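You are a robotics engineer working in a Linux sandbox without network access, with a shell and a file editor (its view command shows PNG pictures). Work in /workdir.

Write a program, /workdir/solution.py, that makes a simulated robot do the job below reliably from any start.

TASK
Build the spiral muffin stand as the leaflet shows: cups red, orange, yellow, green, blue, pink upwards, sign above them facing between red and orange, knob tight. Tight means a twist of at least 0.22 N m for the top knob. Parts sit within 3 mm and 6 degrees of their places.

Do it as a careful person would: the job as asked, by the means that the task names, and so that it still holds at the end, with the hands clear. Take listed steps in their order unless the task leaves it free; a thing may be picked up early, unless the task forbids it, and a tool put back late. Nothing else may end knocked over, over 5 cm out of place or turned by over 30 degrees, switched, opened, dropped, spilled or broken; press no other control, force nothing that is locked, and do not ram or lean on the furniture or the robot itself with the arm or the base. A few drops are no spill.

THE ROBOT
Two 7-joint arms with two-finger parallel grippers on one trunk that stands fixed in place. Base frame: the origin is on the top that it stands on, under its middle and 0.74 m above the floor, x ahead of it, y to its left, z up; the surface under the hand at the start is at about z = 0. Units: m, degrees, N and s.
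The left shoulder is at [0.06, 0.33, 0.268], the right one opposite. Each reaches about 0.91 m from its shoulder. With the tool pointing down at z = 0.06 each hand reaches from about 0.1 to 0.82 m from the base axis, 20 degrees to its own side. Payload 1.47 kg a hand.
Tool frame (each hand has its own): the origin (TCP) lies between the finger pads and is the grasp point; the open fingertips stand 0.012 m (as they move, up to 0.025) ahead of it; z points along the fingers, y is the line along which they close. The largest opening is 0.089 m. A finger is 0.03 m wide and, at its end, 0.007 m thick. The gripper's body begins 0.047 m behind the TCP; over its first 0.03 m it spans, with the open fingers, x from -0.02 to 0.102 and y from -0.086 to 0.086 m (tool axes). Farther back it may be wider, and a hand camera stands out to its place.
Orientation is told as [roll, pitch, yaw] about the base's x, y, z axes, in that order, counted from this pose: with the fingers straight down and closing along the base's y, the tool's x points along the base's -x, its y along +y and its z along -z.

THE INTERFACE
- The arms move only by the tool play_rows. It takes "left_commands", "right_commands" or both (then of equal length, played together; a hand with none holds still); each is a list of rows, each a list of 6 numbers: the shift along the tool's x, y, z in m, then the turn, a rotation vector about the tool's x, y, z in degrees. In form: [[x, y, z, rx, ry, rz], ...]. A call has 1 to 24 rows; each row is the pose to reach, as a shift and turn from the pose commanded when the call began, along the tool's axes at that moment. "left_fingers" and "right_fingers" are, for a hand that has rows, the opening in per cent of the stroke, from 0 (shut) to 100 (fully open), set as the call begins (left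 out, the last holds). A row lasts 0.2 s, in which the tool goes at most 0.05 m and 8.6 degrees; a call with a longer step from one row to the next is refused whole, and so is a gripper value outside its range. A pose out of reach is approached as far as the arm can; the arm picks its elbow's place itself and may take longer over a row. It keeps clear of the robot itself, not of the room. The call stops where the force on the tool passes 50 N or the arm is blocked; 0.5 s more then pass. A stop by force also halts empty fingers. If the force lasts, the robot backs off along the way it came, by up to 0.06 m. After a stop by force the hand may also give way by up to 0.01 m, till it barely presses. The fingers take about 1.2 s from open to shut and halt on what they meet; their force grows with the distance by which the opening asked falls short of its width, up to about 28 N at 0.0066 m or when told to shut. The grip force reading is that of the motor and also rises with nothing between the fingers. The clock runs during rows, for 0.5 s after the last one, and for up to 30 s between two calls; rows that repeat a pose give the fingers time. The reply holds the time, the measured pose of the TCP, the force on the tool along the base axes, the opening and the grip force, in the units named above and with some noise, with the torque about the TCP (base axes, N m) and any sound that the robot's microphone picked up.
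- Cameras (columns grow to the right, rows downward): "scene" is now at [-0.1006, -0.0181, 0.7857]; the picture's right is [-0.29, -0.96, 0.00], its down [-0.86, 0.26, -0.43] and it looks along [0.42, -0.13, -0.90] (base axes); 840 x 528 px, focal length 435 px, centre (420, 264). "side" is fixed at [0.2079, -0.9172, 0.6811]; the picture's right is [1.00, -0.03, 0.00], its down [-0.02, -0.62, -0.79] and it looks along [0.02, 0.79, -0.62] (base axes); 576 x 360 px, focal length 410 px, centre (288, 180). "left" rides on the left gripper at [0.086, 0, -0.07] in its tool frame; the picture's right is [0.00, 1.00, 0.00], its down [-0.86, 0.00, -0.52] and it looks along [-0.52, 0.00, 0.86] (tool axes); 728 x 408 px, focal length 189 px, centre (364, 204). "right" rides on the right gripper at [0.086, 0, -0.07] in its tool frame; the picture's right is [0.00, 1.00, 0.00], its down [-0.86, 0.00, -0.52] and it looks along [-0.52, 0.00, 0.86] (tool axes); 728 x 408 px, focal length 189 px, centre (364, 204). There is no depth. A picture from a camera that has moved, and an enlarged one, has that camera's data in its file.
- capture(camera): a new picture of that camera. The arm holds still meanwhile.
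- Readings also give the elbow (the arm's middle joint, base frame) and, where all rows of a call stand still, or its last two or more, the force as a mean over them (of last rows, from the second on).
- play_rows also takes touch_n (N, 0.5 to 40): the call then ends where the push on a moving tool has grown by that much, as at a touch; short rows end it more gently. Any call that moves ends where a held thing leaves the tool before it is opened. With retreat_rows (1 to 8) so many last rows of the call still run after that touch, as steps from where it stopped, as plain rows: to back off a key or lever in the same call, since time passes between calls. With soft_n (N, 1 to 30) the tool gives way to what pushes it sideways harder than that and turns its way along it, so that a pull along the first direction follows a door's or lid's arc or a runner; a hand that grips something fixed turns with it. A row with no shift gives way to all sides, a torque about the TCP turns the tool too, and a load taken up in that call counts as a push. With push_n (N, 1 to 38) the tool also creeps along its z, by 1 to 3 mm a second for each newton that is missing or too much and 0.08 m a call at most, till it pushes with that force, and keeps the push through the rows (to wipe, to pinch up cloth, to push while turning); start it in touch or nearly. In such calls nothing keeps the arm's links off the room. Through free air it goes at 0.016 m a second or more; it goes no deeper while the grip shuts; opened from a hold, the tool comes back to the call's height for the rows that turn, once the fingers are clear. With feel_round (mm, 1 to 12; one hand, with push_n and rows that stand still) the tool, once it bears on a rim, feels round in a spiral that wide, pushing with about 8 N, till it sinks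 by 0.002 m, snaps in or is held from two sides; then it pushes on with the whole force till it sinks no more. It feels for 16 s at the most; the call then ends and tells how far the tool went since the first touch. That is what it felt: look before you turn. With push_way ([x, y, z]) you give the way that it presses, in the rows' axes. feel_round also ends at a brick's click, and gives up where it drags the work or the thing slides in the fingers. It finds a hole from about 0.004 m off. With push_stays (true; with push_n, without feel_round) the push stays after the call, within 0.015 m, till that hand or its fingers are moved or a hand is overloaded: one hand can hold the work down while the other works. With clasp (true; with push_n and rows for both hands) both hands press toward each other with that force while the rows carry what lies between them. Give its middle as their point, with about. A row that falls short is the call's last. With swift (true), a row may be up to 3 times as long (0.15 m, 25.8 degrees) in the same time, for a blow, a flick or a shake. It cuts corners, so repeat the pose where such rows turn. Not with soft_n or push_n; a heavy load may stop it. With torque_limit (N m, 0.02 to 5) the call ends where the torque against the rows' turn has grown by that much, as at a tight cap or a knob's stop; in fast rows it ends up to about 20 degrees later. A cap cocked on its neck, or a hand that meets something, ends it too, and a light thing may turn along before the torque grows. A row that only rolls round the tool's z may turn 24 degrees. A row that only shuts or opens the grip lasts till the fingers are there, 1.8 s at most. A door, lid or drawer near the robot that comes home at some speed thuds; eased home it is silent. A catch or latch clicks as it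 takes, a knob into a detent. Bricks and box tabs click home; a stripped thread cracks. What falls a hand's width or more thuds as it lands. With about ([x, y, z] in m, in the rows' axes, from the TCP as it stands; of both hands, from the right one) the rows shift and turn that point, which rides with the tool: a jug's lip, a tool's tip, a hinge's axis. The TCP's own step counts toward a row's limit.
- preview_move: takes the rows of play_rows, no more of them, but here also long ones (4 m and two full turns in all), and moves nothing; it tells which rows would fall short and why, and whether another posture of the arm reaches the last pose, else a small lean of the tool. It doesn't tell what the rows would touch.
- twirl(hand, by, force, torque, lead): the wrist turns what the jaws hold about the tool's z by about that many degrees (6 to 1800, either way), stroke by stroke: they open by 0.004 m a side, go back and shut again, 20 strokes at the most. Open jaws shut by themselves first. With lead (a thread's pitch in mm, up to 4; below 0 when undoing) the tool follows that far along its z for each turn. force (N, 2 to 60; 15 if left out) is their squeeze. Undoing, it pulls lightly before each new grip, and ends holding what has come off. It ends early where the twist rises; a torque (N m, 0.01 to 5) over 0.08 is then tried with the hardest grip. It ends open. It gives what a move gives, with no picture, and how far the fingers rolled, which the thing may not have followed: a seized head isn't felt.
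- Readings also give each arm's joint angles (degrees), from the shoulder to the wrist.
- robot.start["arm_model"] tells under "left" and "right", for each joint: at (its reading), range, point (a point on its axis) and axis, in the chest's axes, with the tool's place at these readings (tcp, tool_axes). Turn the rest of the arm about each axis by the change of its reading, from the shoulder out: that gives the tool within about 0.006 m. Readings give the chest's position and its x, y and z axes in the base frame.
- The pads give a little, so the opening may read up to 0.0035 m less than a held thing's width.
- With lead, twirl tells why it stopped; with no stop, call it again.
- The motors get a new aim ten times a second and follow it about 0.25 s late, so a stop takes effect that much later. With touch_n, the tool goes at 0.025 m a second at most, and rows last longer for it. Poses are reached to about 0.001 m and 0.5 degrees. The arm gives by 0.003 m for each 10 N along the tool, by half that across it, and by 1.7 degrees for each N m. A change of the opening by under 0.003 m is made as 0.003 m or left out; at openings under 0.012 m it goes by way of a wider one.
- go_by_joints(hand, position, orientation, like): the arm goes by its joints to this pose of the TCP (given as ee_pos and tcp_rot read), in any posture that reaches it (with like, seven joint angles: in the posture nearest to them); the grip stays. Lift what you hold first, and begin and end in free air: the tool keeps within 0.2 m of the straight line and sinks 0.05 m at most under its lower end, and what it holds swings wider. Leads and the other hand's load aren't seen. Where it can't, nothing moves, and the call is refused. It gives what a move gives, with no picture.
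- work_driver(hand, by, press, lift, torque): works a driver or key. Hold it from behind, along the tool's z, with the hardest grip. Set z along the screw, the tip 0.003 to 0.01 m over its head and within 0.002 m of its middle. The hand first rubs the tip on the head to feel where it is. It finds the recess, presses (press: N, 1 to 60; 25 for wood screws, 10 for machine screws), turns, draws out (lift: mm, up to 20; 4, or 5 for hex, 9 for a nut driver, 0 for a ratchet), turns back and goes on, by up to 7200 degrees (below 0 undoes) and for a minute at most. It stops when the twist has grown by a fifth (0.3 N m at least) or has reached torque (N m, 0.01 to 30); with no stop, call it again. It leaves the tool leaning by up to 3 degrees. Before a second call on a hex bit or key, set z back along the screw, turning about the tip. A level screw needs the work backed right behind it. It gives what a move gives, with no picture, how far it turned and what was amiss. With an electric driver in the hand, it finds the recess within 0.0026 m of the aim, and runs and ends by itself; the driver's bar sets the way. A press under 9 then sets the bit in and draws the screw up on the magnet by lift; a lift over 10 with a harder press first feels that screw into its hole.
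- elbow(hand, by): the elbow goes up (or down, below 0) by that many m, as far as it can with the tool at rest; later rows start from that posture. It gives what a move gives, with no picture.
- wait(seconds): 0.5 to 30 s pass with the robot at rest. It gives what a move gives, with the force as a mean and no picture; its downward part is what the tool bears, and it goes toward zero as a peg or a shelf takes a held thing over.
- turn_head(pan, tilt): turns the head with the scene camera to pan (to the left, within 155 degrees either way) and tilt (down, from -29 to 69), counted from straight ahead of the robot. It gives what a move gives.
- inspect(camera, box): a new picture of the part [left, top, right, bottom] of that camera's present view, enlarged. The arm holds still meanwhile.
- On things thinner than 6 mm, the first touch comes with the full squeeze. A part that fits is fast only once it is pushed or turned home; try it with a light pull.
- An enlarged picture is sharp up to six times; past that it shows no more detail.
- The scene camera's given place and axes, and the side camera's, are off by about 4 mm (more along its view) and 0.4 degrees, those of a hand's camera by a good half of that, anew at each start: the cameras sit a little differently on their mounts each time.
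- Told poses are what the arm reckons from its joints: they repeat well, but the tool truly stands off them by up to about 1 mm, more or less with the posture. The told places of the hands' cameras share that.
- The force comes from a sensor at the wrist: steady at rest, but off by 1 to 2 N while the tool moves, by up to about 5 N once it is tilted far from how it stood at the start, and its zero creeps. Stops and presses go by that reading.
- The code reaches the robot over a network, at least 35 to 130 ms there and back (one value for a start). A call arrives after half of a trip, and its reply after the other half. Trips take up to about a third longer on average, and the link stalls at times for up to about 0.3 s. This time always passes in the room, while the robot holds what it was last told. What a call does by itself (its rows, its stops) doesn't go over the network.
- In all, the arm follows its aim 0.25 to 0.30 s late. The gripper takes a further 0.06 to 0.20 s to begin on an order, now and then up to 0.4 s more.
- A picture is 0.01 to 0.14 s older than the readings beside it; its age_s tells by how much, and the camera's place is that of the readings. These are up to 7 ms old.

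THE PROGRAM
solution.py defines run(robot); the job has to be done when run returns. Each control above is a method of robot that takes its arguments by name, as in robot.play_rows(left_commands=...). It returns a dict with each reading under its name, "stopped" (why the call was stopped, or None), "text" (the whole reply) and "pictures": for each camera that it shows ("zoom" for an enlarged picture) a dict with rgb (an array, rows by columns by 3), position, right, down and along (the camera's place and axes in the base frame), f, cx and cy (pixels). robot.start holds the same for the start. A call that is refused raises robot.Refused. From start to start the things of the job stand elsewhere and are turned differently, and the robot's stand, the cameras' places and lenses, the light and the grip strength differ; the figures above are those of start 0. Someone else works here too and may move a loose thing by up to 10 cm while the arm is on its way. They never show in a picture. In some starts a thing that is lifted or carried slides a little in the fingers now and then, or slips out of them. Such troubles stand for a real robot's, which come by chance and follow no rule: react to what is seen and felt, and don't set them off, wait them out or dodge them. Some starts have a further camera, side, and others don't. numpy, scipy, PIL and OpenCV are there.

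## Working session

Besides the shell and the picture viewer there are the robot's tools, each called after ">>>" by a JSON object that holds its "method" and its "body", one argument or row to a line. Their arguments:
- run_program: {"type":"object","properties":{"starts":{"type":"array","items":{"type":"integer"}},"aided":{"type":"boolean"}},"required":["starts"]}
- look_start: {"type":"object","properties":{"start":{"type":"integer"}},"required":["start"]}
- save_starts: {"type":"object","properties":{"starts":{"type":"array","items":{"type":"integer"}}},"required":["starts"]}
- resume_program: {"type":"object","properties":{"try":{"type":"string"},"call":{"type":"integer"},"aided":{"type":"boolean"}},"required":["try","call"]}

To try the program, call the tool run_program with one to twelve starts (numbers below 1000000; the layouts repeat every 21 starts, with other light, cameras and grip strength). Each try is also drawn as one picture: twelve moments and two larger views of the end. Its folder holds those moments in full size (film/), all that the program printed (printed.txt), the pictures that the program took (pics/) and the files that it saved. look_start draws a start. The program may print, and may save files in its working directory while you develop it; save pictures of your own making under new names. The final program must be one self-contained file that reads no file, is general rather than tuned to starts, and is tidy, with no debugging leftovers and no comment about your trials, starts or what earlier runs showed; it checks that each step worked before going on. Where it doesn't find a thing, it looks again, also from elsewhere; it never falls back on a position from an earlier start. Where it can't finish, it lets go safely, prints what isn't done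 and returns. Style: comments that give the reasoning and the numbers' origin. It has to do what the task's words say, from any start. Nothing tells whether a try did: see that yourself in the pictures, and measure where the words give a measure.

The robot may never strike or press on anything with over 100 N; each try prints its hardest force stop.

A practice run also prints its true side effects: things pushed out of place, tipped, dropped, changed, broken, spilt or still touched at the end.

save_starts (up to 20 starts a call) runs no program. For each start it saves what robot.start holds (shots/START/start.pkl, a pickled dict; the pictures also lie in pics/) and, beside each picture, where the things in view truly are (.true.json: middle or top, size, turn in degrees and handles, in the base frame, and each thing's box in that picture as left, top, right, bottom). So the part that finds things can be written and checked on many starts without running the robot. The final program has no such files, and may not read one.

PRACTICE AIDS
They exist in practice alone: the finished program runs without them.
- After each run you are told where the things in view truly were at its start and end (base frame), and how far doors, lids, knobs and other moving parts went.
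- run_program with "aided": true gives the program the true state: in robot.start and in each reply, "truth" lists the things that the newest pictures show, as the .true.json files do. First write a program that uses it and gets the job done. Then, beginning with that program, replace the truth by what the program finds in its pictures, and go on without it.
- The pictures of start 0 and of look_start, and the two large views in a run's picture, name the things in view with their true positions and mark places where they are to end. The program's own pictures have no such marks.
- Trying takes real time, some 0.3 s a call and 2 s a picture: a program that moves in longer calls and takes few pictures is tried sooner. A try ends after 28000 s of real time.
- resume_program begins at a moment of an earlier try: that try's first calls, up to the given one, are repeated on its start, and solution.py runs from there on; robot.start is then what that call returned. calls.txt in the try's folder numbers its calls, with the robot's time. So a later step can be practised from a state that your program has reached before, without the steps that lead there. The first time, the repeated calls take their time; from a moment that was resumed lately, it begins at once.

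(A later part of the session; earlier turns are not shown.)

```bash
cd /workdir && ls runs/054_start331/pics/*.png | sed 's/.*\///' | awk -F_ '$1>=715' | tr '\n' ' '; sed -n '712,736p' runs/054_start331/calls.txt; cat src/j_job.py
```

```text
1002_scene.png 1003_zoom.png 1004_zoom.png 1005_zoom.png 1006_zoom.png 1007_zoom.png 1008_zoom.png 1009_zoom.png 1011_scene.png 1012_zoom.png 1019_scene.png 1020_zoom.png 1026_scene.png 1028_zoom.png 1030_zoom.png 729_scene.png 731_zoom.png 733_zoom.png 737_scene.png 740_scene.png 743_zoom.png 745_zoom.png 755_zoom.png 760_scene.png 762_zoom.png 764_zoom.png 769_scene.png 773_scene.png 774_zoom.png 775_zoom.png 776_zoom.png 777_zoom.png 778_zoom.png 779_zoom.png 780_zoom.png 782_scene.png 783_zoom.png 790_scene.png 791_zoom.png 802_scene.png 804_zoom.png 810_scene.png 811_zoom.png 812_zoom.png 813_zoom.png 814_zoom.png 815_zoom.png 816_zoom.png 817_zoom.png 819_scene.png 820_zoom.png 827_scene.png 828_zoom.png 834_scene.png 836_zoom.png 838_zoom.png 843_scene.png 851_scene.png 852_zoom.png 853_zoom.png 854_zoom.png 855_zoom.png 856_zoom.png 857_zoom.png 858_zoom.png 860_scene.png 861_zoom.png 868_scene.png 869_zoom.png 879_scene.png 881_zoom.png 886_scene.png 887_zoom.png 888_zoom.png 889_zoom.png 890_zoom.png 891_zoom.png 892_zoom.png 893_zoom.png 895_scene.png 896_zoom.png 903_scene.png 904_zoom.png 910_scene.png 912_zoom.png 914_zoom.png 919_scene.png 927_scene.png 928_zoom.png 929_zoom.png 930_zoom.png 931_zoom.png 932_zoom.png 933_zoom.png 934_zoom.png 936_scene.png 937_zoom.png 944_scene.png 945_zoom.png 951_scene.png 953_zoom.png 955_zoom.png 960_scene.png 968_scene.png 969_zoom.png 970_zoom.png 971_zoom.png 972_zoom.png 973_zoom.png 974_zoom.png 975_zoom.png 977_scene.png 978_zoom.png 985_scene.png 986_zoom.png 995_scene.png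 997_zoom.png 712 953.1 s play_rows
713 955.9 s play_rows
714 957.0 s play_rows
715 958.1 s play_rows
716 959.2 s play_rows
717 960.2 s play_rows
718 961.5 s play_rows
719 963.1 s play_rows
720 963.2 s inspect
721 964.5 s play_rows
722 966.2 s play_rows
723 968.0 s go_by_joints
724 969.1 s go_by_joints
725 969.1 s capture
726 969.8 s preview_move
727 969.9 s inspect
728 971.5 s play_rows
729 971.6 s inspect
730 974.5 s play_rows
731 976.0 s play_rows
732 977.4 s play_rows
733 979.2 s go_by_joints
734 979.3 s capture
735 981.1 s go_by_joints
736 983.2 s go_by_joints


# ---------------------------------------------------------------------------------------------
# The job.
# ---------------------------------------------------------------------------------------------
SNUG = 0.3  # N m end the knob's quick turning, in which the twist reads up to 0.08 too high
FIRM = 0.34  # N m are then aimed at in a slow turn; from about 0.39 on, the stand may turn on the table
TIGHT = 0.25  # N m will do where the fingers slip sooner: the 0.22 asked for, and twice the sensor's scatter
THREAD = 1.25  # mm, the pitch of the M8 stud
THREAD_LENGTH = 0.008  # the knob's way from where the thread takes it to its seat
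GUARD = 8  # N: a move in what should be free air ends at this touch, well over the sensor's errors


@dataclass
class Load:
    hand: str
    part: Part
    pose: np.ndarray  # in the tool's frame

    def outline(self):
        return apply(self.pose, self.part.kind.shape.points[::8])


@dataclass
class Visit:
    """A hand's way down to something, which it also has to leave by."""
    hand: str
    opening: float
    entry: np.ndarray  # the tool's pose where it began
    sideways: bool  # whether it slides in from the side at the lower end


class Job(Planner):
    def __init__(self, robot):
        super().__init__(robot)
        self.load = None
        self.way_out = None  # the Visit that a hand is on
        self.zero = np.zeros(3)  # the force reading with the load in free air

    # ----- Moving -----

    def begin_visit(self, hand, joints, goal, kind, sideways=False):
        """Brings the hand to these joint angles, from which it can come straight down to the goal."""
        load = self.load.outline() if self.load else None
        try:
            self.travel(hand, joints, load)
            if not (self.room.descends(hand, goal, opening_for(kind), load) and self.rig.reaches(hand, goal)):
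                raise NoWay(f"the {hand} hand can't get down to its place")
        except NoWay:
            self.room.barred[hand].append(goal)
            raise
        self.way_out = Visit(hand, opening_for(kind), self.rig.tool(hand), sideways)
        self.track_load()

    def end_visit(self, **options):
        """Back the way that the hand came: out sideways and 3 mm off the table, if need be, and straight up."""
        hand, entry, stop = self.way_out.hand, self.way_out.entry, None
        tool = self.rig.tool(hand)
        if self.way_out.sideways:
            tool = shifted(backed(tool, (entry - tool)[:2, 3] @ unit(tool[:2, 0])), 0.003 * UP)
            stop = self.rig.glide(hand, tool, 0.005, touch_n=GUARD)
        stop = stop or self.rig.glide(hand, shifted(tool, max(entry[2, 3] - tool[2, 3], 0) * UP), 0.02, **options)
        self.track_load()
        if stop:
            raise Trouble(f"the {hand} hand was stopped on its way up: {stop}")
        self.way_out = None

    def track_load(self):
        """Keeps the load's pose up to date. The opening may read 3.5 mm short; at 6 mm the load is gone."""
        if self.load:
            part, hand = self.load.part, self.load.hand
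            part.pose = self.rig.tool(hand) @ self.load.pose
            if self.rig.width(hand) < part.kind.width - 0.006:
                self.load = None
                self.upset.add(part.name)
                raise Trouble(f"the {part.name} slipped out of the fingers")

    def move_load(self, pose, *pace, **options):
        """A straight move that brings the load to that pose. Gives the reason of a stop, or None."""
        stop = self.rig.glide(self.load.hand, pose @ inverse(self.load.pose), *pace, **options)
        self.track_load()
        return stop

    # ----- Taking a part -----

    def locate(self, hand, part, reach):
        """Measures a part on the table from close by, where it also shows which way up it lies."""
        near = [other for other in self.room.parts if other is not part and apart(other.pose, part.pose) < 0.16]
        view = self.look(hand, apply(part.pose, part.kind.shape.points), reach + 0.008, near)
        score, pose = fit_lying(view, part, reach)
        needed = max([0.45] + [fit_lying(view, rival, reach)[0] - 0.05 for rival in part.rivals])
        trace("locate", part.name, pose, score, "needed", needed, "moved", change_of(inverse(part.pose) @ pose), truth_error(part, pose))
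        trace_fit("locate " + part.name, [view], part.kind.shape, pose)
        if score < needed:
            self.refuted.append(copy.copy(part))
            raise Trouble(f"the {part.name} does not lie as it was seen")
        part.pose, part.rivals = pose, ()

    def grip(self, hand, kind):
        """Shuts the fingers, and tells whether they stand at that kind's width, which may read 3.5 mm short."""
        self.rig.jaws(hand, 0.0)
        trace("gripped", self.rig.width(hand), self.rig.state[hand + "_grasp_force"], self.rig.force(hand))
        return -0.004 < self.rig.width(hand) - kind.width < 0.002

    def fetch(self, plan):
        """Takes the part and carries it to where its straight way down begins."""
        rig, hand, part, kind = self.rig, plan.hand, plan.part, plan.kind
        self.room.rests, part.kind = plan.rests, kind
        trace("PLAN", part.name, hand, plan.cost, part.pose, "grasp", plan.grasp[:3, 2], "back", plan.back)
        landing, part.pose = plan.landing(), part.pose @ upright(0, 0, 0, plan.spin)
        rig.jaws(hand, opening_for(kind))
        self.begin_visit(hand, plan.fetch_joints, landing, kind, bool(plan.back))
        # It is looked at again just before the fingers go round it, as someone may have moved it meanwhile.
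        over = 0.0 if plan.back else max(kind.height + 0.012, 0.03)
        for reach, back, height, row in ((0.012, plan.back, over, 0.005), (0.004, 0.0, 0.0, 0.004)):
            self.locate(hand, part, reach)
            if rig.glide(hand, shifted(backed(part.pose @ plan.grasp, back), height * UP), row, touch_n=4):
                raise Trouble(f"something is in the way of the fingers at the {part.name}")
        if not alike(rig.tool(hand), part.pose @ plan.grasp, 0.003):
            trace("short", change_of(inverse(part.pose @ plan.grasp) @ rig.tool(hand)), rig.joints(hand), rig.state["text"])
            self.room.barred[hand].append(landing)
            raise NoWay(f"the {hand} hand falls short of the {part.name}")
        if not self.grip(hand, kind):
            self.refuted.append(copy.copy(part))
            raise Trouble(f"the fingers did not close on the {part.name}")
        self.load = Load(hand, part, inverse(rig.tool(hand)) @ part.pose)
        self.load.pose[1, 3] -= apply(self.load.pose, (kind.middle, 0, kind.height))[1]  # the fingers have centred it
        self.room.parts.remove(part)
        self.end_visit()
        self.begin_visit(hand, plan.place_joints, plan.target @ plan.grasp, kind)

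    def check_grip(self, view, target):
        """Measures how the load sits in the fingers. If it has slid, it is taken anew unless the fit
        is a very good one and the hand still has room at the target."""
        hand, part, pose = self.load.hand, self.load.part, self.load.pose
        frame = pose_of(apply(pose, part.kind.height * UP), turn("y", np.degrees(np.arctan2(pose[0, 2], pose[2, 2]))))
        shape = Group([Part(part.name, part.kind, pose)], frame)
        score, fitted = fit_held(view.from_tool(), shape, frame, part.kind)
        trace("in hand", part.name, change_of(inverse(frame) @ fitted), score, self.rig.width(hand), truth_error(part, view.tool @ pose))
        trace_fit("held " + part.name, [view.from_tool()], shape, fitted)
        if score < 0.4:
            raise Trouble(f"the {part.name} is not seen in the fingers as it was gripped")
        self.load.pose = fitted @ inverse(frame) @ pose
        self.track_load()
        if not alike(fitted, frame, 0.003):
            goal, opening = target @ inverse(self.load.pose), opening_for(part.kind)
            gap = self.room.hand_gaps(hand, goal[None], opening, None, self.bearers(target), HOVER - target[2, 3])[0][0]
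            if score < 0.65 or gap < 0.004 or not self.room.descends(hand, goal, opening, self.load.outline()):
                raise Trouble(f"the {part.name} has slid too far in the fingers")

    # ----- Putting it on -----

    def line_up(self, place):
        """Measures the post, or a cup's peg, from two heights, in the same pictures as the load, so
        that the camera's errors cancel. Leaves the load just over it, and gives its target."""
        part, foot, target, views = self.load.part, self.stand[0], self.stand[0].pose @ place, []
        if part.kind is CUP:
            marks = self.bearers(target)
            frame, heights = marks[0].pose @ upright(PEG_OUT, 0, PEG_SEAT, 0), (0.1, 0.055)
        else:
            marks = [other for other in self.stand[1:] if other.kind in (POST, THIN, SIGN)]
            frame, heights = foot.pose @ upright(0, 0, POST_TIP - 0.01, 0), (0.065, 0.025)
        for height in heights:
            if self.move_load(pose_of(frame[:3, 3] + height * UP, target[:3, :3]), 0.005, touch_n=GUARD):
                self.room.barred[self.load.hand].append(target @ inverse(self.load.pose))
                raise Trouble(f"something is in the way of the {part.name}")
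            shown = np.r_[apply(part.pose, part.kind.shape.points), [frame[:3, 3] - 0.02 * UP]]
            views.append(self.look(self.load.hand, shown, 0.012))
            self.check_grip(views[-1], target)
            views[-1].blockers += [(each.kind.shape, each.pose) for each in (*self.stand, part) if each not in marks]
        shape, play = Group(marks, frame), np.array([0.003, 0.003, 0.001, 0, 0, 0.5])
        swings = np.arange(-4.5, 5, 1.5) if part.kind is CUP else (0,)  # an arm can swing within its play on the post
        seeds = [foot.pose @ upright(0, 0, 0, angle) @ inverse(foot.pose) @ frame for angle in swings]
        fits = [refine(views, shape, search(views[0], shape, [seed], 0.008, 0.0007)[1], play)[0] for seed in seeds]
        pose = max(fits, key=lambda fit: sum(support(view, shape, fit) for view in views))
        trace("line up", part.name, change_of(inverse(frame) @ pose), *(support(view, shape, pose) for view in views))
        trace_fit("line up " + part.name, views, shape, pose)
        if max(support(view, shape, pose) for view in views) < 0.35:
            self.calibrated.clear()
            raise Trouble(f"the place for the {part.name} is not where it was seen")
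        if part.kind is CUP:
            # The arm's model lies just inside its rounded edges, which puts the fit 1.2 % too near.
            pose = shifted(pose, 0.012 * (pose - views[-1].pose)[:3, 3] * (1, 1, 0))
            target = pose_of(pose[:3, 3], target[:3, :3])
        else:
            self.move_stand(upright(*pose[:2, 3], 0, yaw_of(pose)))
            target = shifted(foot.pose @ place, (pose[2, 3] - frame[2, 3]) * UP)
        for _ in range(2):  # the second move takes out what the first one missed
            self.move_load(pose_of(pose[:3, 3] + 0.014 * UP, target[:3, :3]))
        return target

    def tool_at(self, height):
        """The tool's pose with its load let down to that height."""
        return shifted(self.rig.tool(self.load.hand), (height - self.load.part.pose[2, 3]) * UP)

    def push(self):
        return self.rig.force(self.load.hand) - self.zero

    def feel_down(self, height, limit):
        """Lets the load down in steps of 2 mm at the most, till it is at that height or stands firm
        against limit newtons. The arm gives 0.25 mm a newton downwards and 0.15 sideways; each
        step gives way a little more than that to the sideways push, so the post leads the load."""
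        part, stalls = self.load.part, 0
        while part.pose[2, 3] > height and stalls < 3:
            before, push = part.pose[2, 3], self.push()
            self.move_load(shifted(part.pose, 0.0002 * push * (1, 1, 0) - min(0.00025 * (limit - push[2]), 0.002) * UP))
            trace("  feel", part.pose[2, 3], self.push(), np.array(self.rig.state[self.load.hand + "_wrist_torque"]))
            stalls = stalls + 1 if before - part.pose[2, 3] < 0.0003 else 0
        return part.pose[2, 3] <= height

    def run_down(self, height, touch):
        """Lets the load down quickly, in stretches of 40 mm; tells whether it met nothing."""
        part = self.load.part
        while part.pose[2, 3] > height + 0.001:
            way = 0.0002 * self.push() * (1, 1, 0) - min(part.pose[2, 3] - height, 0.04) * UP
            stop = self.move_load(shifted(part.pose, way), 0.005 if touch > 5 else 0.002, touch_n=touch)
            trace("  run", part.pose[2, 3], self.push(), np.array(self.rig.state[self.load.hand + "_wrist_torque"]), "touch" if stop else "")
            if stop:
                return False
        return True

    def slide_on(self, seat):
        """The post's tapered tip centres a part, but one that is turned too far stops on its
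< truncated lines 249-260 >
...  if not self.feel_down(max(part.pose[2, 3] - 0.005, seat + 0.003), 12):
                self.room.barred[self.load.hand].append(self.tool_at(seat))
                raise Trouble(f"the {part.name} sticks on the post")
        if seat < POST_SHOULDER - 0.005:
            self.feel_down(seat - 0.002, 4)

    def peg_on(self, seat):
        """A cup's socket and the knob's bore find their peg from about 1.2 mm off; if the part stops
        on the peg's tip, places round that are tried."""
        part, aim = self.load.part, self.load.part.pose
        for shift in (np.zeros(3), *(0.0016 * RING[::2])):
            self.move_load(shifted(aim, shift))
            self.run_down(seat + 0.003, 3)
            if part.pose[2, 3] < seat + 0.006:
                self.feel_down(seat - 0.002, 3)
            if part.pose[2, 3] < seat + 0.002:
                return
            self.move_load(shifted(part.pose, (aim[2, 3] - part.pose[2, 3]) * UP))
        raise Trouble(f"the {part.name} does not go onto its peg")

    def tighten(self, hand, twist):
        """Turns the knob on by up to 12 degrees, each worth about 0.012 N m, and tells whether it bore
        that twist. Only a slow turn tells: a quick one reads too high, and at rest the reading fades."""
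        self.rig.jaws(hand, 0.0)
        rows = [[0, 0, 0, 0, 0, row / 2] for row in range(1, 25)]
        stop = self.rig.call("play_rows", **{hand + "_commands": rows}, torque_limit=twist)
        trace("tighten", twist, stop, self.rig.state[hand + "_grasp_force"], self.rig.state[hand + "_wrist_torque"][2], self.rig.joints(hand)[6])
        self.let_go()
        return "torque grew" in (stop or "")

    def screw_home(self, hand, home):
        """Turns the knob on its stud, three turns at a time; about six bring it home. The hand drifts
        meanwhile, so it is set back each time to the axis and height of home, the tool's pose at the end."""
        rig, self.load = self.rig, None
        for height in (THREAD_LENGTH / 2, 0, 0, 0, 0, 0):
            stop = rig.call("twirl", hand=hand, by=1080, force=15, torque=SNUG, lead=THREAD) or ""
            trace("twirl", stop, rig.tool(hand), rig.state.get("fingers rolled"), rig.joints(hand)[6])
            if "nothing" in stop:
                raise Trouble("the knob has come off the stud")
            self.let_go()
            back = max(rig.arms[hand].hand * rig.joints(hand)[6] - 140, 0)  # the wrist ends at 175 degrees
            rolled = turn("z", yaw_of(rig.tool(hand) @ inverse(home)) + back)
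            rig.glide(hand, pose_of(home[:3, 3] + height * UP, rolled @ home[:3, :3]))
            for twist in (FIRM, TIGHT) if "rose to the torque" in stop else ():
                if self.tighten(hand, twist):
                    print(f"The knob has borne a twist of {twist} N m.")
                    return
        raise Trouble("the knob does not get tight")

    def let_go(self):
        self.load = None
        self.rig.jaws(self.way_out.hand, self.way_out.opening)

    def set_down(self, place):
        """Lowers the load till it touches the table, and leaves it there."""
        part = self.load.part
        self.move_load(shifted(place, 0.02 * UP))
        self.zero = self.rig.force(self.load.hand)
        self.run_down(place[2, 3] - 0.005, 3)
        self.let_go()
        part.pose, part.kind = place, ARM if part.kind is ARM_END else part.kind
        self.room.parts.append(part)
        self.end_visit()

    def check_seat(self, hand, part, target):
        """Looks whether a part sits within the 3 mm and 6 degrees allowed; if so its step is done."""
        shape, view = part.kind.shape, self.look(hand, apply(target, part.kind.shape.points), 0.01, self.stand)
        on_peg, on_post = (0.001, 0.001, 0.002, 2, 2, 0), (0.0003, 0.0003, 0.002, 0, 0.5, 2 * bool(part.kind.period))
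        pose = refine([view], shape, target, np.array(on_peg if part.kind is CUP else on_post), 0.003)[0]
        shift, angle = distance(target, pose)
        trace("seat", part.name, change_of(inverse(target) @ pose), support(view, shape, pose), truth_error(part, target))
        trace_fit("seat " + part.name, [view], shape, pose)
        if support(view, shape, pose) < 0.35 or shift > 0.003 or angle > 6:
            raise Trouble(f"the {part.name} is not seen in its place")
        part.pose = upright(*target[:3, 3], yaw_of(pose))
        self.stand.append(part)
        self.room.parts.append(part)
        self.todo.remove(self.step)

    def find_turn(self, hand):
        """The stand may have turned along with the knob, by up to 24 degrees; the spiral shows it from above."""
        foot, shape = self.stand[0], Group(self.stand, self.stand[0].pose)
        view = self.look(hand, foot.pose[:3, 3] + 0.12 * UP, PEG_OUT + 0.04)
        poses = [foot.pose @ upright(0, 0, 0, angle) for angle in np.arange(-27, 28, 1.5)]
        here = search(view, shape, [foot.pose], 0.002, 0.001)[0]
        there, pose = search(view, shape, poses, 0.008, 0.001)
        trace("turn", here, there, change_of(inverse(foot.pose) @ pose))
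        trace_fit("turn", [view], shape, pose)
        if there > max(0.33, here + 0.1):
            self.move_stand(pose)

    def is_gone(self, hand, cup):
        """Whether the hand's camera has the cup's place in view, but no cup there."""
        others = [part for part in self.stand if part is not cup]
        view = self.look(hand, apply(cup.pose, CUP.shape.points), 0.01, others)
        pose = search(view, CUP.shape, [cup.pose], 0.004, 0.001)[1]
        pose = refine([view], CUP.shape, pose, np.array([0.001, 0.001, 0.002, 0, 0, 0]))[0]
        trace("cup", cup.name, change_of(inverse(cup.pose) @ pose), view.shows(cup), support(view, CUP.shape, pose))
        trace_fit("cup", [view], CUP.shape, pose)
        return view.shows(cup) > 0.5 and support(view, CUP.shape, pose) < 0.35

    def check_cups(self):
        """Only its weight holds a cup, so all are looked over from above before the sign, at the end
        and after any trouble. Gives those that are gone from their pegs; they are to do again."""
        eye, axes = self.stand[0].pose[:3, 3] + 0.46 * UP, [tool_axes(way, -15) for way in range(0, 360, 30)]
        cups, gone = [part for part in self.stand if part.kind is CUP], []
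        for hand in sorted(self.calibrated):
            if cups and self.place_camera(hand, [eye] * len(axes), axes):
                self.find_turn(hand)
                gone = [cup for cup in cups if self.is_gone(hand, cup)]
                break
        for cup in gone:
            self.stand.remove(cup)
            self.todo.append(TURNS[cup.name])
            self.upset.add(cup.name)
        return gone

    def put_on(self):
        """Does the next step with the load."""
        hand, part = self.load.hand, self.load.part
        target = self.line_up(STEPS[self.step][1])
        self.zero = self.rig.force(hand)
        if part.kind is KNOB:
            self.peg_on(target[2, 3] + THREAD_LENGTH)
            self.screw_home(hand, self.tool_at(target[2, 3]))
        elif part.kind is CUP:
            self.peg_on(target[2, 3])
        else:
            self.slide_on(target[2, 3])
        self.end_step(hand, part, target)

    def take_up_knob(self, target):
        """Looks for the knob on the stud, anywhere on its way down the thread, and screws it home from there."""
        if not (placing := self.access(KNOB, target)):
            return
        side, grip = np.unravel_index(placing.costs.argmin(), placing.costs.shape)
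        hand, grasp = HANDS[side], grips_of(KNOB)[1][grip]
        self.rig.jaws(hand, opening_for(KNOB))
        self.begin_visit(hand, placing.joints[side, grip], target @ grasp, KNOB)
        view = self.look(hand, apply(target, KNOB.shape.points), 0.02, self.stand)
        poses = [shifted(target, height * UP) for height in np.arange(0, THREAD_LENGTH + 0.003, 0.001)]
        pose = search(view, KNOB.shape, poses, 0.001, 0.0005)[1]
        pose = refine([view], KNOB.shape, pose, np.array([0.0005, 0.0005, 0.002, 0, 0, 0]))[0]
        trace("knob on stud", hand, change_of(inverse(target) @ pose), support(view, KNOB.shape, pose))
        trace_fit("knob on stud", [view], KNOB.shape, pose)
        if support(view, KNOB.shape, pose) < 0.45:
            raise Trouble("the knob is neither on the table nor on the stud")
        if self.rig.glide(hand, pose @ grasp, 0.005, touch_n=4) or not self.grip(hand, KNOB):
            raise Trouble("the fingers did not get round the knob on the stud")
        self.screw_home(hand, shifted(pose, (target - pose)[2, 3] * UP) @ grasp)
        self.end_step(hand, Part("knob", KNOB, target), target)

    def end_step(self, hand, part, target):
        self.let_go()
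        self.rig.glide(hand, shifted(self.rig.tool(hand), 0.05 * UP), 0.015)
        self.check_seat(hand, part, target)
        self.end_visit()
        if self.step in (TURNS["sign"], len(STEPS)) and (gone := self.check_cups()):
            raise Trouble(f"the {gone[0].name} is no longer on its peg")

    # ----- The whole job -----

    def shift_stand(self, pose):
        """Carries the stand by two flats at the top of its post, 4 mm over the table. Tells whether a hand could."""
        rig, foot, options = self.rig, self.stand[0], []
        grasps = np.array([pose_of(POST_SHOULDER * UP, tool_axes(azimuth, 0)) for azimuth in range(30, 360, 60)])
        for hand in HANDS:
            costs, entries = self.room.visits(hand, foot.pose @ grasps, 0.08, opening_for(POST), spared=self.stand)
            onward, _ = self.room.visits(hand, pose @ grasps, 0.08, opening_for(POST), spared=self.stand)
            options += zip(costs + onward, [hand] * len(grasps), entries, grasps)
        cost, hand, joints, grasp = min(options, key=lambda option: option[0])
        if np.isinf(cost):
            return False
        rig.jaws(hand, opening_for(POST))
        self.begin_visit(hand, joints, foot.pose @ grasp, POST)
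        if rig.glide(hand, foot.pose @ grasp, 0.005, touch_n=4):
            raise Trouble("something is in the way of the fingers at the post")
        rig.jaws(hand, 0.0)
        trace("post gripped", rig.width(hand), rig.force(hand))
        self.calibrated.clear()
        # The stand weighs 13 N, so the table has it back once the push has grown by 8 N.
        for place, lift, feel in ((foot.pose, 0.004, {}), (pose, 0.004, {}), (pose, -0.008, {"touch_n": 8})):
            stop = rig.glide(hand, shifted(place @ grasp, lift * UP), 0.002, **feel)
            trace("  carried", rig.tool(hand), rig.width(hand), rig.force(hand), np.array(rig.state[hand + "_wrist_torque"]))
            self.move_stand(upright(*rig.tool(hand)[:2, 3], 0, yaw_of(rig.tool(hand) @ inverse(grasp))))
            if stop and not feel:
                raise Trouble(f"the stand could not be carried: {stop}")
        self.let_go()
        self.end_visit()
        return True

    def free_hands(self):
        """Back into free air with empty hands; a load goes back onto the table."""
        with contextlib.suppress(Trouble):
            self.track_load()
            if self.way_out and self.load:
                self.end_visit(touch_n=12)  # what sticks on the post is left there, or the stand would be lifted
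        if self.way_out:
            self.let_go()
            self.end_visit()
        if self.load:
            hand, kind = self.load.hand, self.load.part.kind
            places = self.free_places(kind)[:100]
            costs, entries = self.room.visits(hand, places @ inverse(self.load.pose), LIFT, opening_for(kind),
                                              np.array([self.load.outline()] * len(places)))
            if not np.isfinite(costs.min()):
                raise Trouble(f"there is no place to put the {self.load.part.name} down")
            self.begin_visit(hand, entries[costs.argmin()], places[costs.argmin()] @ inverse(self.load.pose), kind)
            self.set_down(places[costs.argmin()])

    def recount(self):
        """If the next part is missing from the table, it may have slid into its place on the stand."""
        name, place = STEPS[self.step]
        target, ways = self.stand[0].pose @ place, np.arange(0, 360, 30.0)
        if sum(part.name == name for part in self.loose) > TURNS[name] - self.step:
            return
        if name == "knob":
            return self.take_up_knob(target)
        eyes = target[:3, 3] * (1, 1, 0) - 0.12 * heading(ways) + 0.35 * UP
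        for hand in sorted(self.calibrated):
            if self.place_camera(hand, eyes, [tool_axes(way, 0) for way in ways]):
                with contextlib.suppress(Trouble):
                    return self.check_seat(hand, Part(name, KIT[name], target), target)

    def get_ready(self):
        """At the start and after any trouble: empty hands, and a new look at everything."""
        self.free_hands()
        if not self.stand:
            self.first_look()
        self.choose_rests()
        self.check_cups()
        self.survey([STEPS[step][0] for step in self.todo])
        self.recount()
        if self.step < 2:
            self.choose_spiral()
        if (place := self.roomier_place()) is not None and self.shift_stand(place):
            self.get_ready()

    def build(self):
        """Goes on for as long as eight attempts or moves at the most lead to each further step."""
        ready, attempts = False, [0] * len(STEPS)
        while self.todo:
            plan, attempts[self.step] = None, attempts[self.step] + 1
            try:
                if not ready:
                    self.get_ready()
                    ready = True
                if not self.todo:
                    return
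                plan = self.next_move()
                self.fetch(plan)
                if stands_on_table(plan.target):
                    self.set_down(plan.target)
                    ready = not plan.kind.fallen
                else:
                    self.put_on()
            except Trouble as trouble:
                trace("TROUBLE", trouble)
                ready = False
                if plan and not isinstance(trouble, NoWay):
                    self.upset.add(plan.part.name)
                if self.todo and attempts[self.step] >= 8:
                    raise
                print(f"Looking again, since {trouble}.")


def run(robot):
    job = Job(robot)
    try:
        job.build()
        print("The muffin stand is built.")
    except Exception as error:  # whatever went wrong, the hands still have to let go safely
        trace(traceback.format_exc())
        print(f"Gave up: {error}. Not done: {', '.join(STEPS[step][0] for step in sorted(job.todo))}.")
    for clear in (job.free_hands, *(functools.partial(job.rest, hand) for hand in HANDS)):
        try:
            clear()
        except Trouble as trouble:
            print(f"While the hands were cleared away: {trouble}.")
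```

```bash
cd /workdir && cat src/c_parts.py
```

```text
# ---------------------------------------------------------------------------------------------
# The kit. Sizes were measured in enlarged pictures of the parts and between the fingers. A
# part's frame lies in the middle of its underside, with x along an arm or out of the sign's face.
# ---------------------------------------------------------------------------------------------
POST_FLATS, HOLE_FLATS = 14.0, 14.4  # mm across the flats: 0.2 mm and 3 degrees of play
POST_SHOULDER, POST_TIP = 0.223, 0.243  # where the full hexagon ends, and the stud on top of it
FOOT_TOP = 0.022
PEG_OUT, PEG_SEAT = 0.085, 0.0065  # a cup's place on its arm
COLOURS = ("red", "orange", "yellow", "green", "blue", "pink")


@dataclass(eq=False)
class Kind:
    shape: Shape
    bulk: list  # upright cylinders that enclose it: x, y, radius, height in mm
    height: float  # of the piece that the fingers hold
    width: float = 0.0  # between the fingers
    floor: float = 0.002  # the fingers stay this far over its underside
    period: float = 0.0  # the turn after which it looks the same; 0 if it is round
    middle: float = 0.0  # x of the middle between the fingers
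    fallen: "Part" = None  # for a kind that has fallen over: the upright kind, as it lies in this frame
    tipped: np.ndarray = None  # and this frame's pose on the table from which it drops back


def ring_shape(radius, height, chamfer, hole_yaw=0.0):
    """A collar or hub. Its lower chamfer lies in its own shadow, and is left out."""
    profile = [(radius, chamfer), (radius, height - chamfer), (radius - chamfer, height)]
    return Shape().turned(profile).outline(hexagon(HOLE_FLATS, height, hole_yaw))


def post_shape():
    shape = Shape().prism(hexagon(POST_FLATS, 22), hexagon(POST_FLATS, 223))
    shape.prism(hexagon(POST_FLATS, 223), hexagon(8.8, 229.3))
    return shape.turned([(4, 229.3), (4, 240), (3, 243)])


POST = Kind(post_shape(), [(0, 0, 8.1, 243)], POST_TIP, POST_FLATS / 1000, period=60)
FOOT = Kind(Shape(6).turned([(82, 0), (82, 13)]),
            [(0, 0, 82, 15), (0, 0, 65, 19), (0, 0, 40, 22)], FOOT_TOP)
THICK = Kind(ring_shape(17.85, 18, 0.9), [(0, 0, 18, 18)], 0.018, 0.036, period=60)
THIN = Kind(ring_shape(14.9, 8, 1), [(0, 0, 15, 8)], 0.008, 0.030, period=60)
ARM = Kind(ring_shape(14.85, 26, 1).box((12, 75), (-7.2, 7.2), (0.7, 6.6))
           .turned([(12.8, 0.2), (12.8, 7)], 85).turned([(3.9, 7), (3.9, 14.7), (2.8, 16.3)], 85),
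           [(0, 0, 15, 26), (85, 0, 13, 7), (85, 0, 4, 16)] + [(x, 0, 9, 6) for x in range(20, 75, 12)],
           0.026, 0.030, floor=0.009, period=360)  # held above its bar, so from any side
ARM_END = Kind(ARM.shape, ARM.bulk, 0.007, 0.026, floor=0.0015, period=360, middle=PEG_OUT)  # held by its disc
SIGN = Kind(ring_shape(14.8, 26, 1, 30).box((14.1, 17.6), (-37.3, 37.3), (0.5, 25.3)),
            [(0, 0, 15, 26)] + [(16, y, 5, 26) for y in range(-36, 37, 12)],
            0.026, 0.0325, floor=0.009, period=360, middle=0.00125)
CUP = Kind(Shape().turned([(13, 0), (13, 10)]).turned([(25.3, 10.9), (28.9, 28)]).circle(27.3, 28),
           [(0, 0, 29, 28)], 0.028, 0.0575, floor=0.010)
KNOB = Kind(Shape().turned([(10.8, 0), (10.8, 17.3)])
            .turned([(16.8, 17.3), (17.2, 27), (15.7, 29.7), (12, 32.3), (7, 32.9)], dome=26),
            [(0, 0, 17, 33)], 0.0275, 0.034, floor=0.007)
TIN = Kind(Shape(6).turned([(99, 0), (99, 86)]), [(0, 0, 103, 92), (0, 0, 16, 115)], 0.086)
KIT = {"foot": FOOT, "thick collar": THICK, "arm": ARM, "sign": SIGN, "thin collar": THIN, "knob": KNOB,
       **{colour + " cup": CUP for colour in COLOURS}, "red tin": TIN, "green tin": TIN}


@dataclass(eq=False)
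class Part:
    name: str
    kind: Kind
    pose: np.ndarray
    rivals: tuple = ()  # other ways in which it might be lying there, as seen from afar

    def solids(self):
        """Its bulk as the planner's solids (see gap_to)."""
        bulk = np.array(self.kind.bulk) / 1000
        middles = apply(self.pose, bulk * (1, 1, 0, 0.5) @ np.eye(4)[:, [0, 1, 3]])
        radius, half, cosine, sine = bulk[:, 2], bulk[:, 3] / 2, abs(self.pose[2, 2]), np.hypot(*self.pose[:2, 2])
        spread = np.minimum(radius + half * sine, np.hypot(radius, half))
        return np.c_[middles, spread, half * cosine + radius * sine, 0 * half]


class Group:
    """Parts that stand firmly together, as one shape in the given frame."""

    def __init__(self, parts, frame):
        self.members = [(part.kind.shape, inverse(frame) @ part.pose) for part in parts]
        self.points = np.concatenate([apply(pose, shape.points) for shape, pose in self.members])

    def hides(self, points, eye):
        return np.any([shape.hides(apply(inverse(pose), points), apply(inverse(pose), eye))
                       for shape, pose in self.members], 0)

    def edges(self, eye):
        found = []
        for shape, pose in self.members:
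            points, tangents = shape.edges(apply(inverse(pose), eye))
            edges = np.c_[apply(pose, points), tangents @ pose[:3, :3].T]
            for other, place in self.members:
                if place is not pose:
                    edges = edges[~other.hides(apply(inverse(place), edges[:, :3]), apply(inverse(place), eye))]
            found.append(edges)
        return np.hsplit(np.concatenate(found), 2)


def fallen_kind(kind, lean, roll, spin=0.0):
    """A kind as it lies after a fall: spun about its own axis, then leaning by lean about y. Held
    along y, rolled back by roll and let go on the table, it drops upright or onto its side."""
    def grounded(shape, pose):
        return shifted(pose, -apply(pose, shape.points)[:, 2].min() * UP)

    axes = turn("y", -lean) @ turn("z", spin)
    part = Part("", kind, grounded(kind.shape, pose_of(-axes[:, 2] * kind.height / 2, axes)))
    shape, bulk = Group([part], np.eye(4)), [(x, y, r, z + half) for x, y, z, r, half, _ in 1000 * part.solids()]
    return Kind(shape, bulk, shape.points[:, 2].max(), kind.width, period=0 if lean == 180 else 360,
                fallen=part, tipped=grounded(shape, pose_of(axes=turn("y", roll))))


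# The ways in which each kind can lie, from its shape. The wrist allows a roll of 100 degrees at
# most, so what lies upside down comes upright by way of its side.
FALLS = {ARM: [(90, 60, 91.3), (90, 60, -91.3), (188, 85)], CUP: [(80, 55), (180, 100)],
         KNOB: [(90, 80), (70, 60), (180, 90)], THICK: [(90, 55)], THIN: [(90, 55)]}
FALLEN = {kind: [fallen_kind(kind, *fall) for fall in falls] for kind, falls in FALLS.items()}


# ---------------------------------------------------------------------------------------------
# The gripper, in its tool frame, from the robot's data and from side views.
# ---------------------------------------------------------------------------------------------
STROKE = 0.0887
PAD_HALF = 0.016
TILTS = (-62, 38)  # the hand leans so far over the table: any further, and its block or its camera would touch


def tip_ahead(opening):
    """How far the fingertips stand ahead of the TCP: they swing on 55 mm links as they shut."""
    return np.sqrt(0.055 ** 2 - (0.0355 - (STROKE - opening) / 2) ** 2) - 0.030


@functools.cache
def hand_boxes(opening):
    """The hand as boxes (x, y and z ranges in mm): body, block, camera, strut, plug, flange, fingers."""
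    boxes = [((-20, 29), (-50, 50), (-80, -48)), ((-37, 37), (-50, 50), (-152, -80)),
             ((-56, -32), (-16, 16), (-120, -83)), ((72, 108), (-13, 13), (-100, -66)),
             ((37, 80), (-8, 8), (-130, -95)), ((-15, 15), (-55, 55), (-175, -152)),
             ((-38, 38), (-38, 38), (-240, -152))]
    pad, tip = 500 * opening, 1000 * tip_ahead(opening)
    for thick, back, front in ((7, 9, 0), (14, 36, 9), (34, 60, 36), (44, 110, 60)):
        for side in (-1, 1):
            boxes.append(((-16, 16), sorted((side * pad, side * (pad + thick))), (tip - back, tip - front)))
    return boxes


@functools.cache
def hand_shape(opening):
    """What of the hand can stand in its own camera's view: the body and the fingers."""
    shape, boxes = Shape(50), hand_boxes(opening)
    for box in boxes[:1] + boxes[-8:]:
        shape.box(*box)
    return shape


@functools.cache
def hand_balls(opening):
    """The hand as balls (x, y, z, radius) that fill its boxes and bulge a little towards the edges."""
    balls = []
    for box in np.array(hand_boxes(opening)):
        radius = np.diff(box).min() / 2
        steps = [np.linspace(low + radius, high - radius, int(np.ceil((high - low) / radius / 1.4 - 0.5)))
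                 for low, high in box]
        balls += [(*centre, radius + min(0.2 * radius, 3)) for centre in itertools.product(*steps)]
    return np.array(balls) / 1000


def tool_axes(azimuth, tilt):
    """The fingers lean by tilt towards azimuth, with the camera behind them."""
    return turn("z", azimuth) @ turn("y", -tilt) @ TOOL_DOWN


def grasp_of(kind, azimuth, tilt):
    """The tool's pose in a part's frame. The part's top meets the pads' middle line, as deep as
    its floor allows; where that is less than 4 mm, it lies nearer to the pads' lower corner."""
    axes = tool_axes(azimuth, tilt)
    sine, cosine = np.sin(np.radians(tilt)), np.cos(np.radians(tilt))
    depth = (kind.height - kind.floor - PAD_HALF * abs(sine)) / cosine
    aside = (0.004 - depth) * cosine / sine if depth < 0.004 else 0.0
    held = (aside, 0, tip_ahead(kind.width) - max(depth, 0.004))
    return pose_of((kind.middle, 0, kind.height) - axes @ held, axes)


@functools.cache
def fallen_grasp_of(kind, azimuth, tilt):
    """The same for a fallen kind, or None. The pads cover as much as they can of its upper part, yet
    stay 2 mm off the table, also once it is rolled, and 2.5 mm off an arm's bar on their way down."""
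    axes, points, own = tool_axes(azimuth, tilt), kind.shape.points, kind.fallen.kind
    band = apply(kind.fallen.pose, np.outer(np.linspace(max(own.floor, own.height - 0.014), own.height, 8), UP))
    offsets = np.mgrid[-18:19, :1, :20].reshape(3, -1).T / 1000
    tips = band.mean(0) + offsets @ axes.T

    def depths(points):
        local = (points - tips[:, None]) @ axes
        return np.minimum(PAD_HALF - np.abs(local[..., 0]), -local[..., 2])

    corners = tips[:, None] + PAD_HALF * np.outer((-1, 1), axes[:, 0])
    clear = np.minimum(corners[..., 2], apply(kind.tipped, corners)[..., 2]).min(1) > 0.002
    beside = points[np.abs(np.abs(points[:, 1]) - kind.width / 2 - 0.012) < 0.01]
    for below in np.arange(0, 0.03, 0.003):
        clear &= (depths(beside - below * UP) < -0.0025).all(1)
    cover = clear * depths(band).clip(0, 0.005).mean(1) - 0.01 * np.linalg.norm(offsets, axis=1)
    return pose_of(tips[cover.argmax()] - tip_ahead(kind.width) * axes[:, 2], axes) if cover.max() > 0.0018 else None
```

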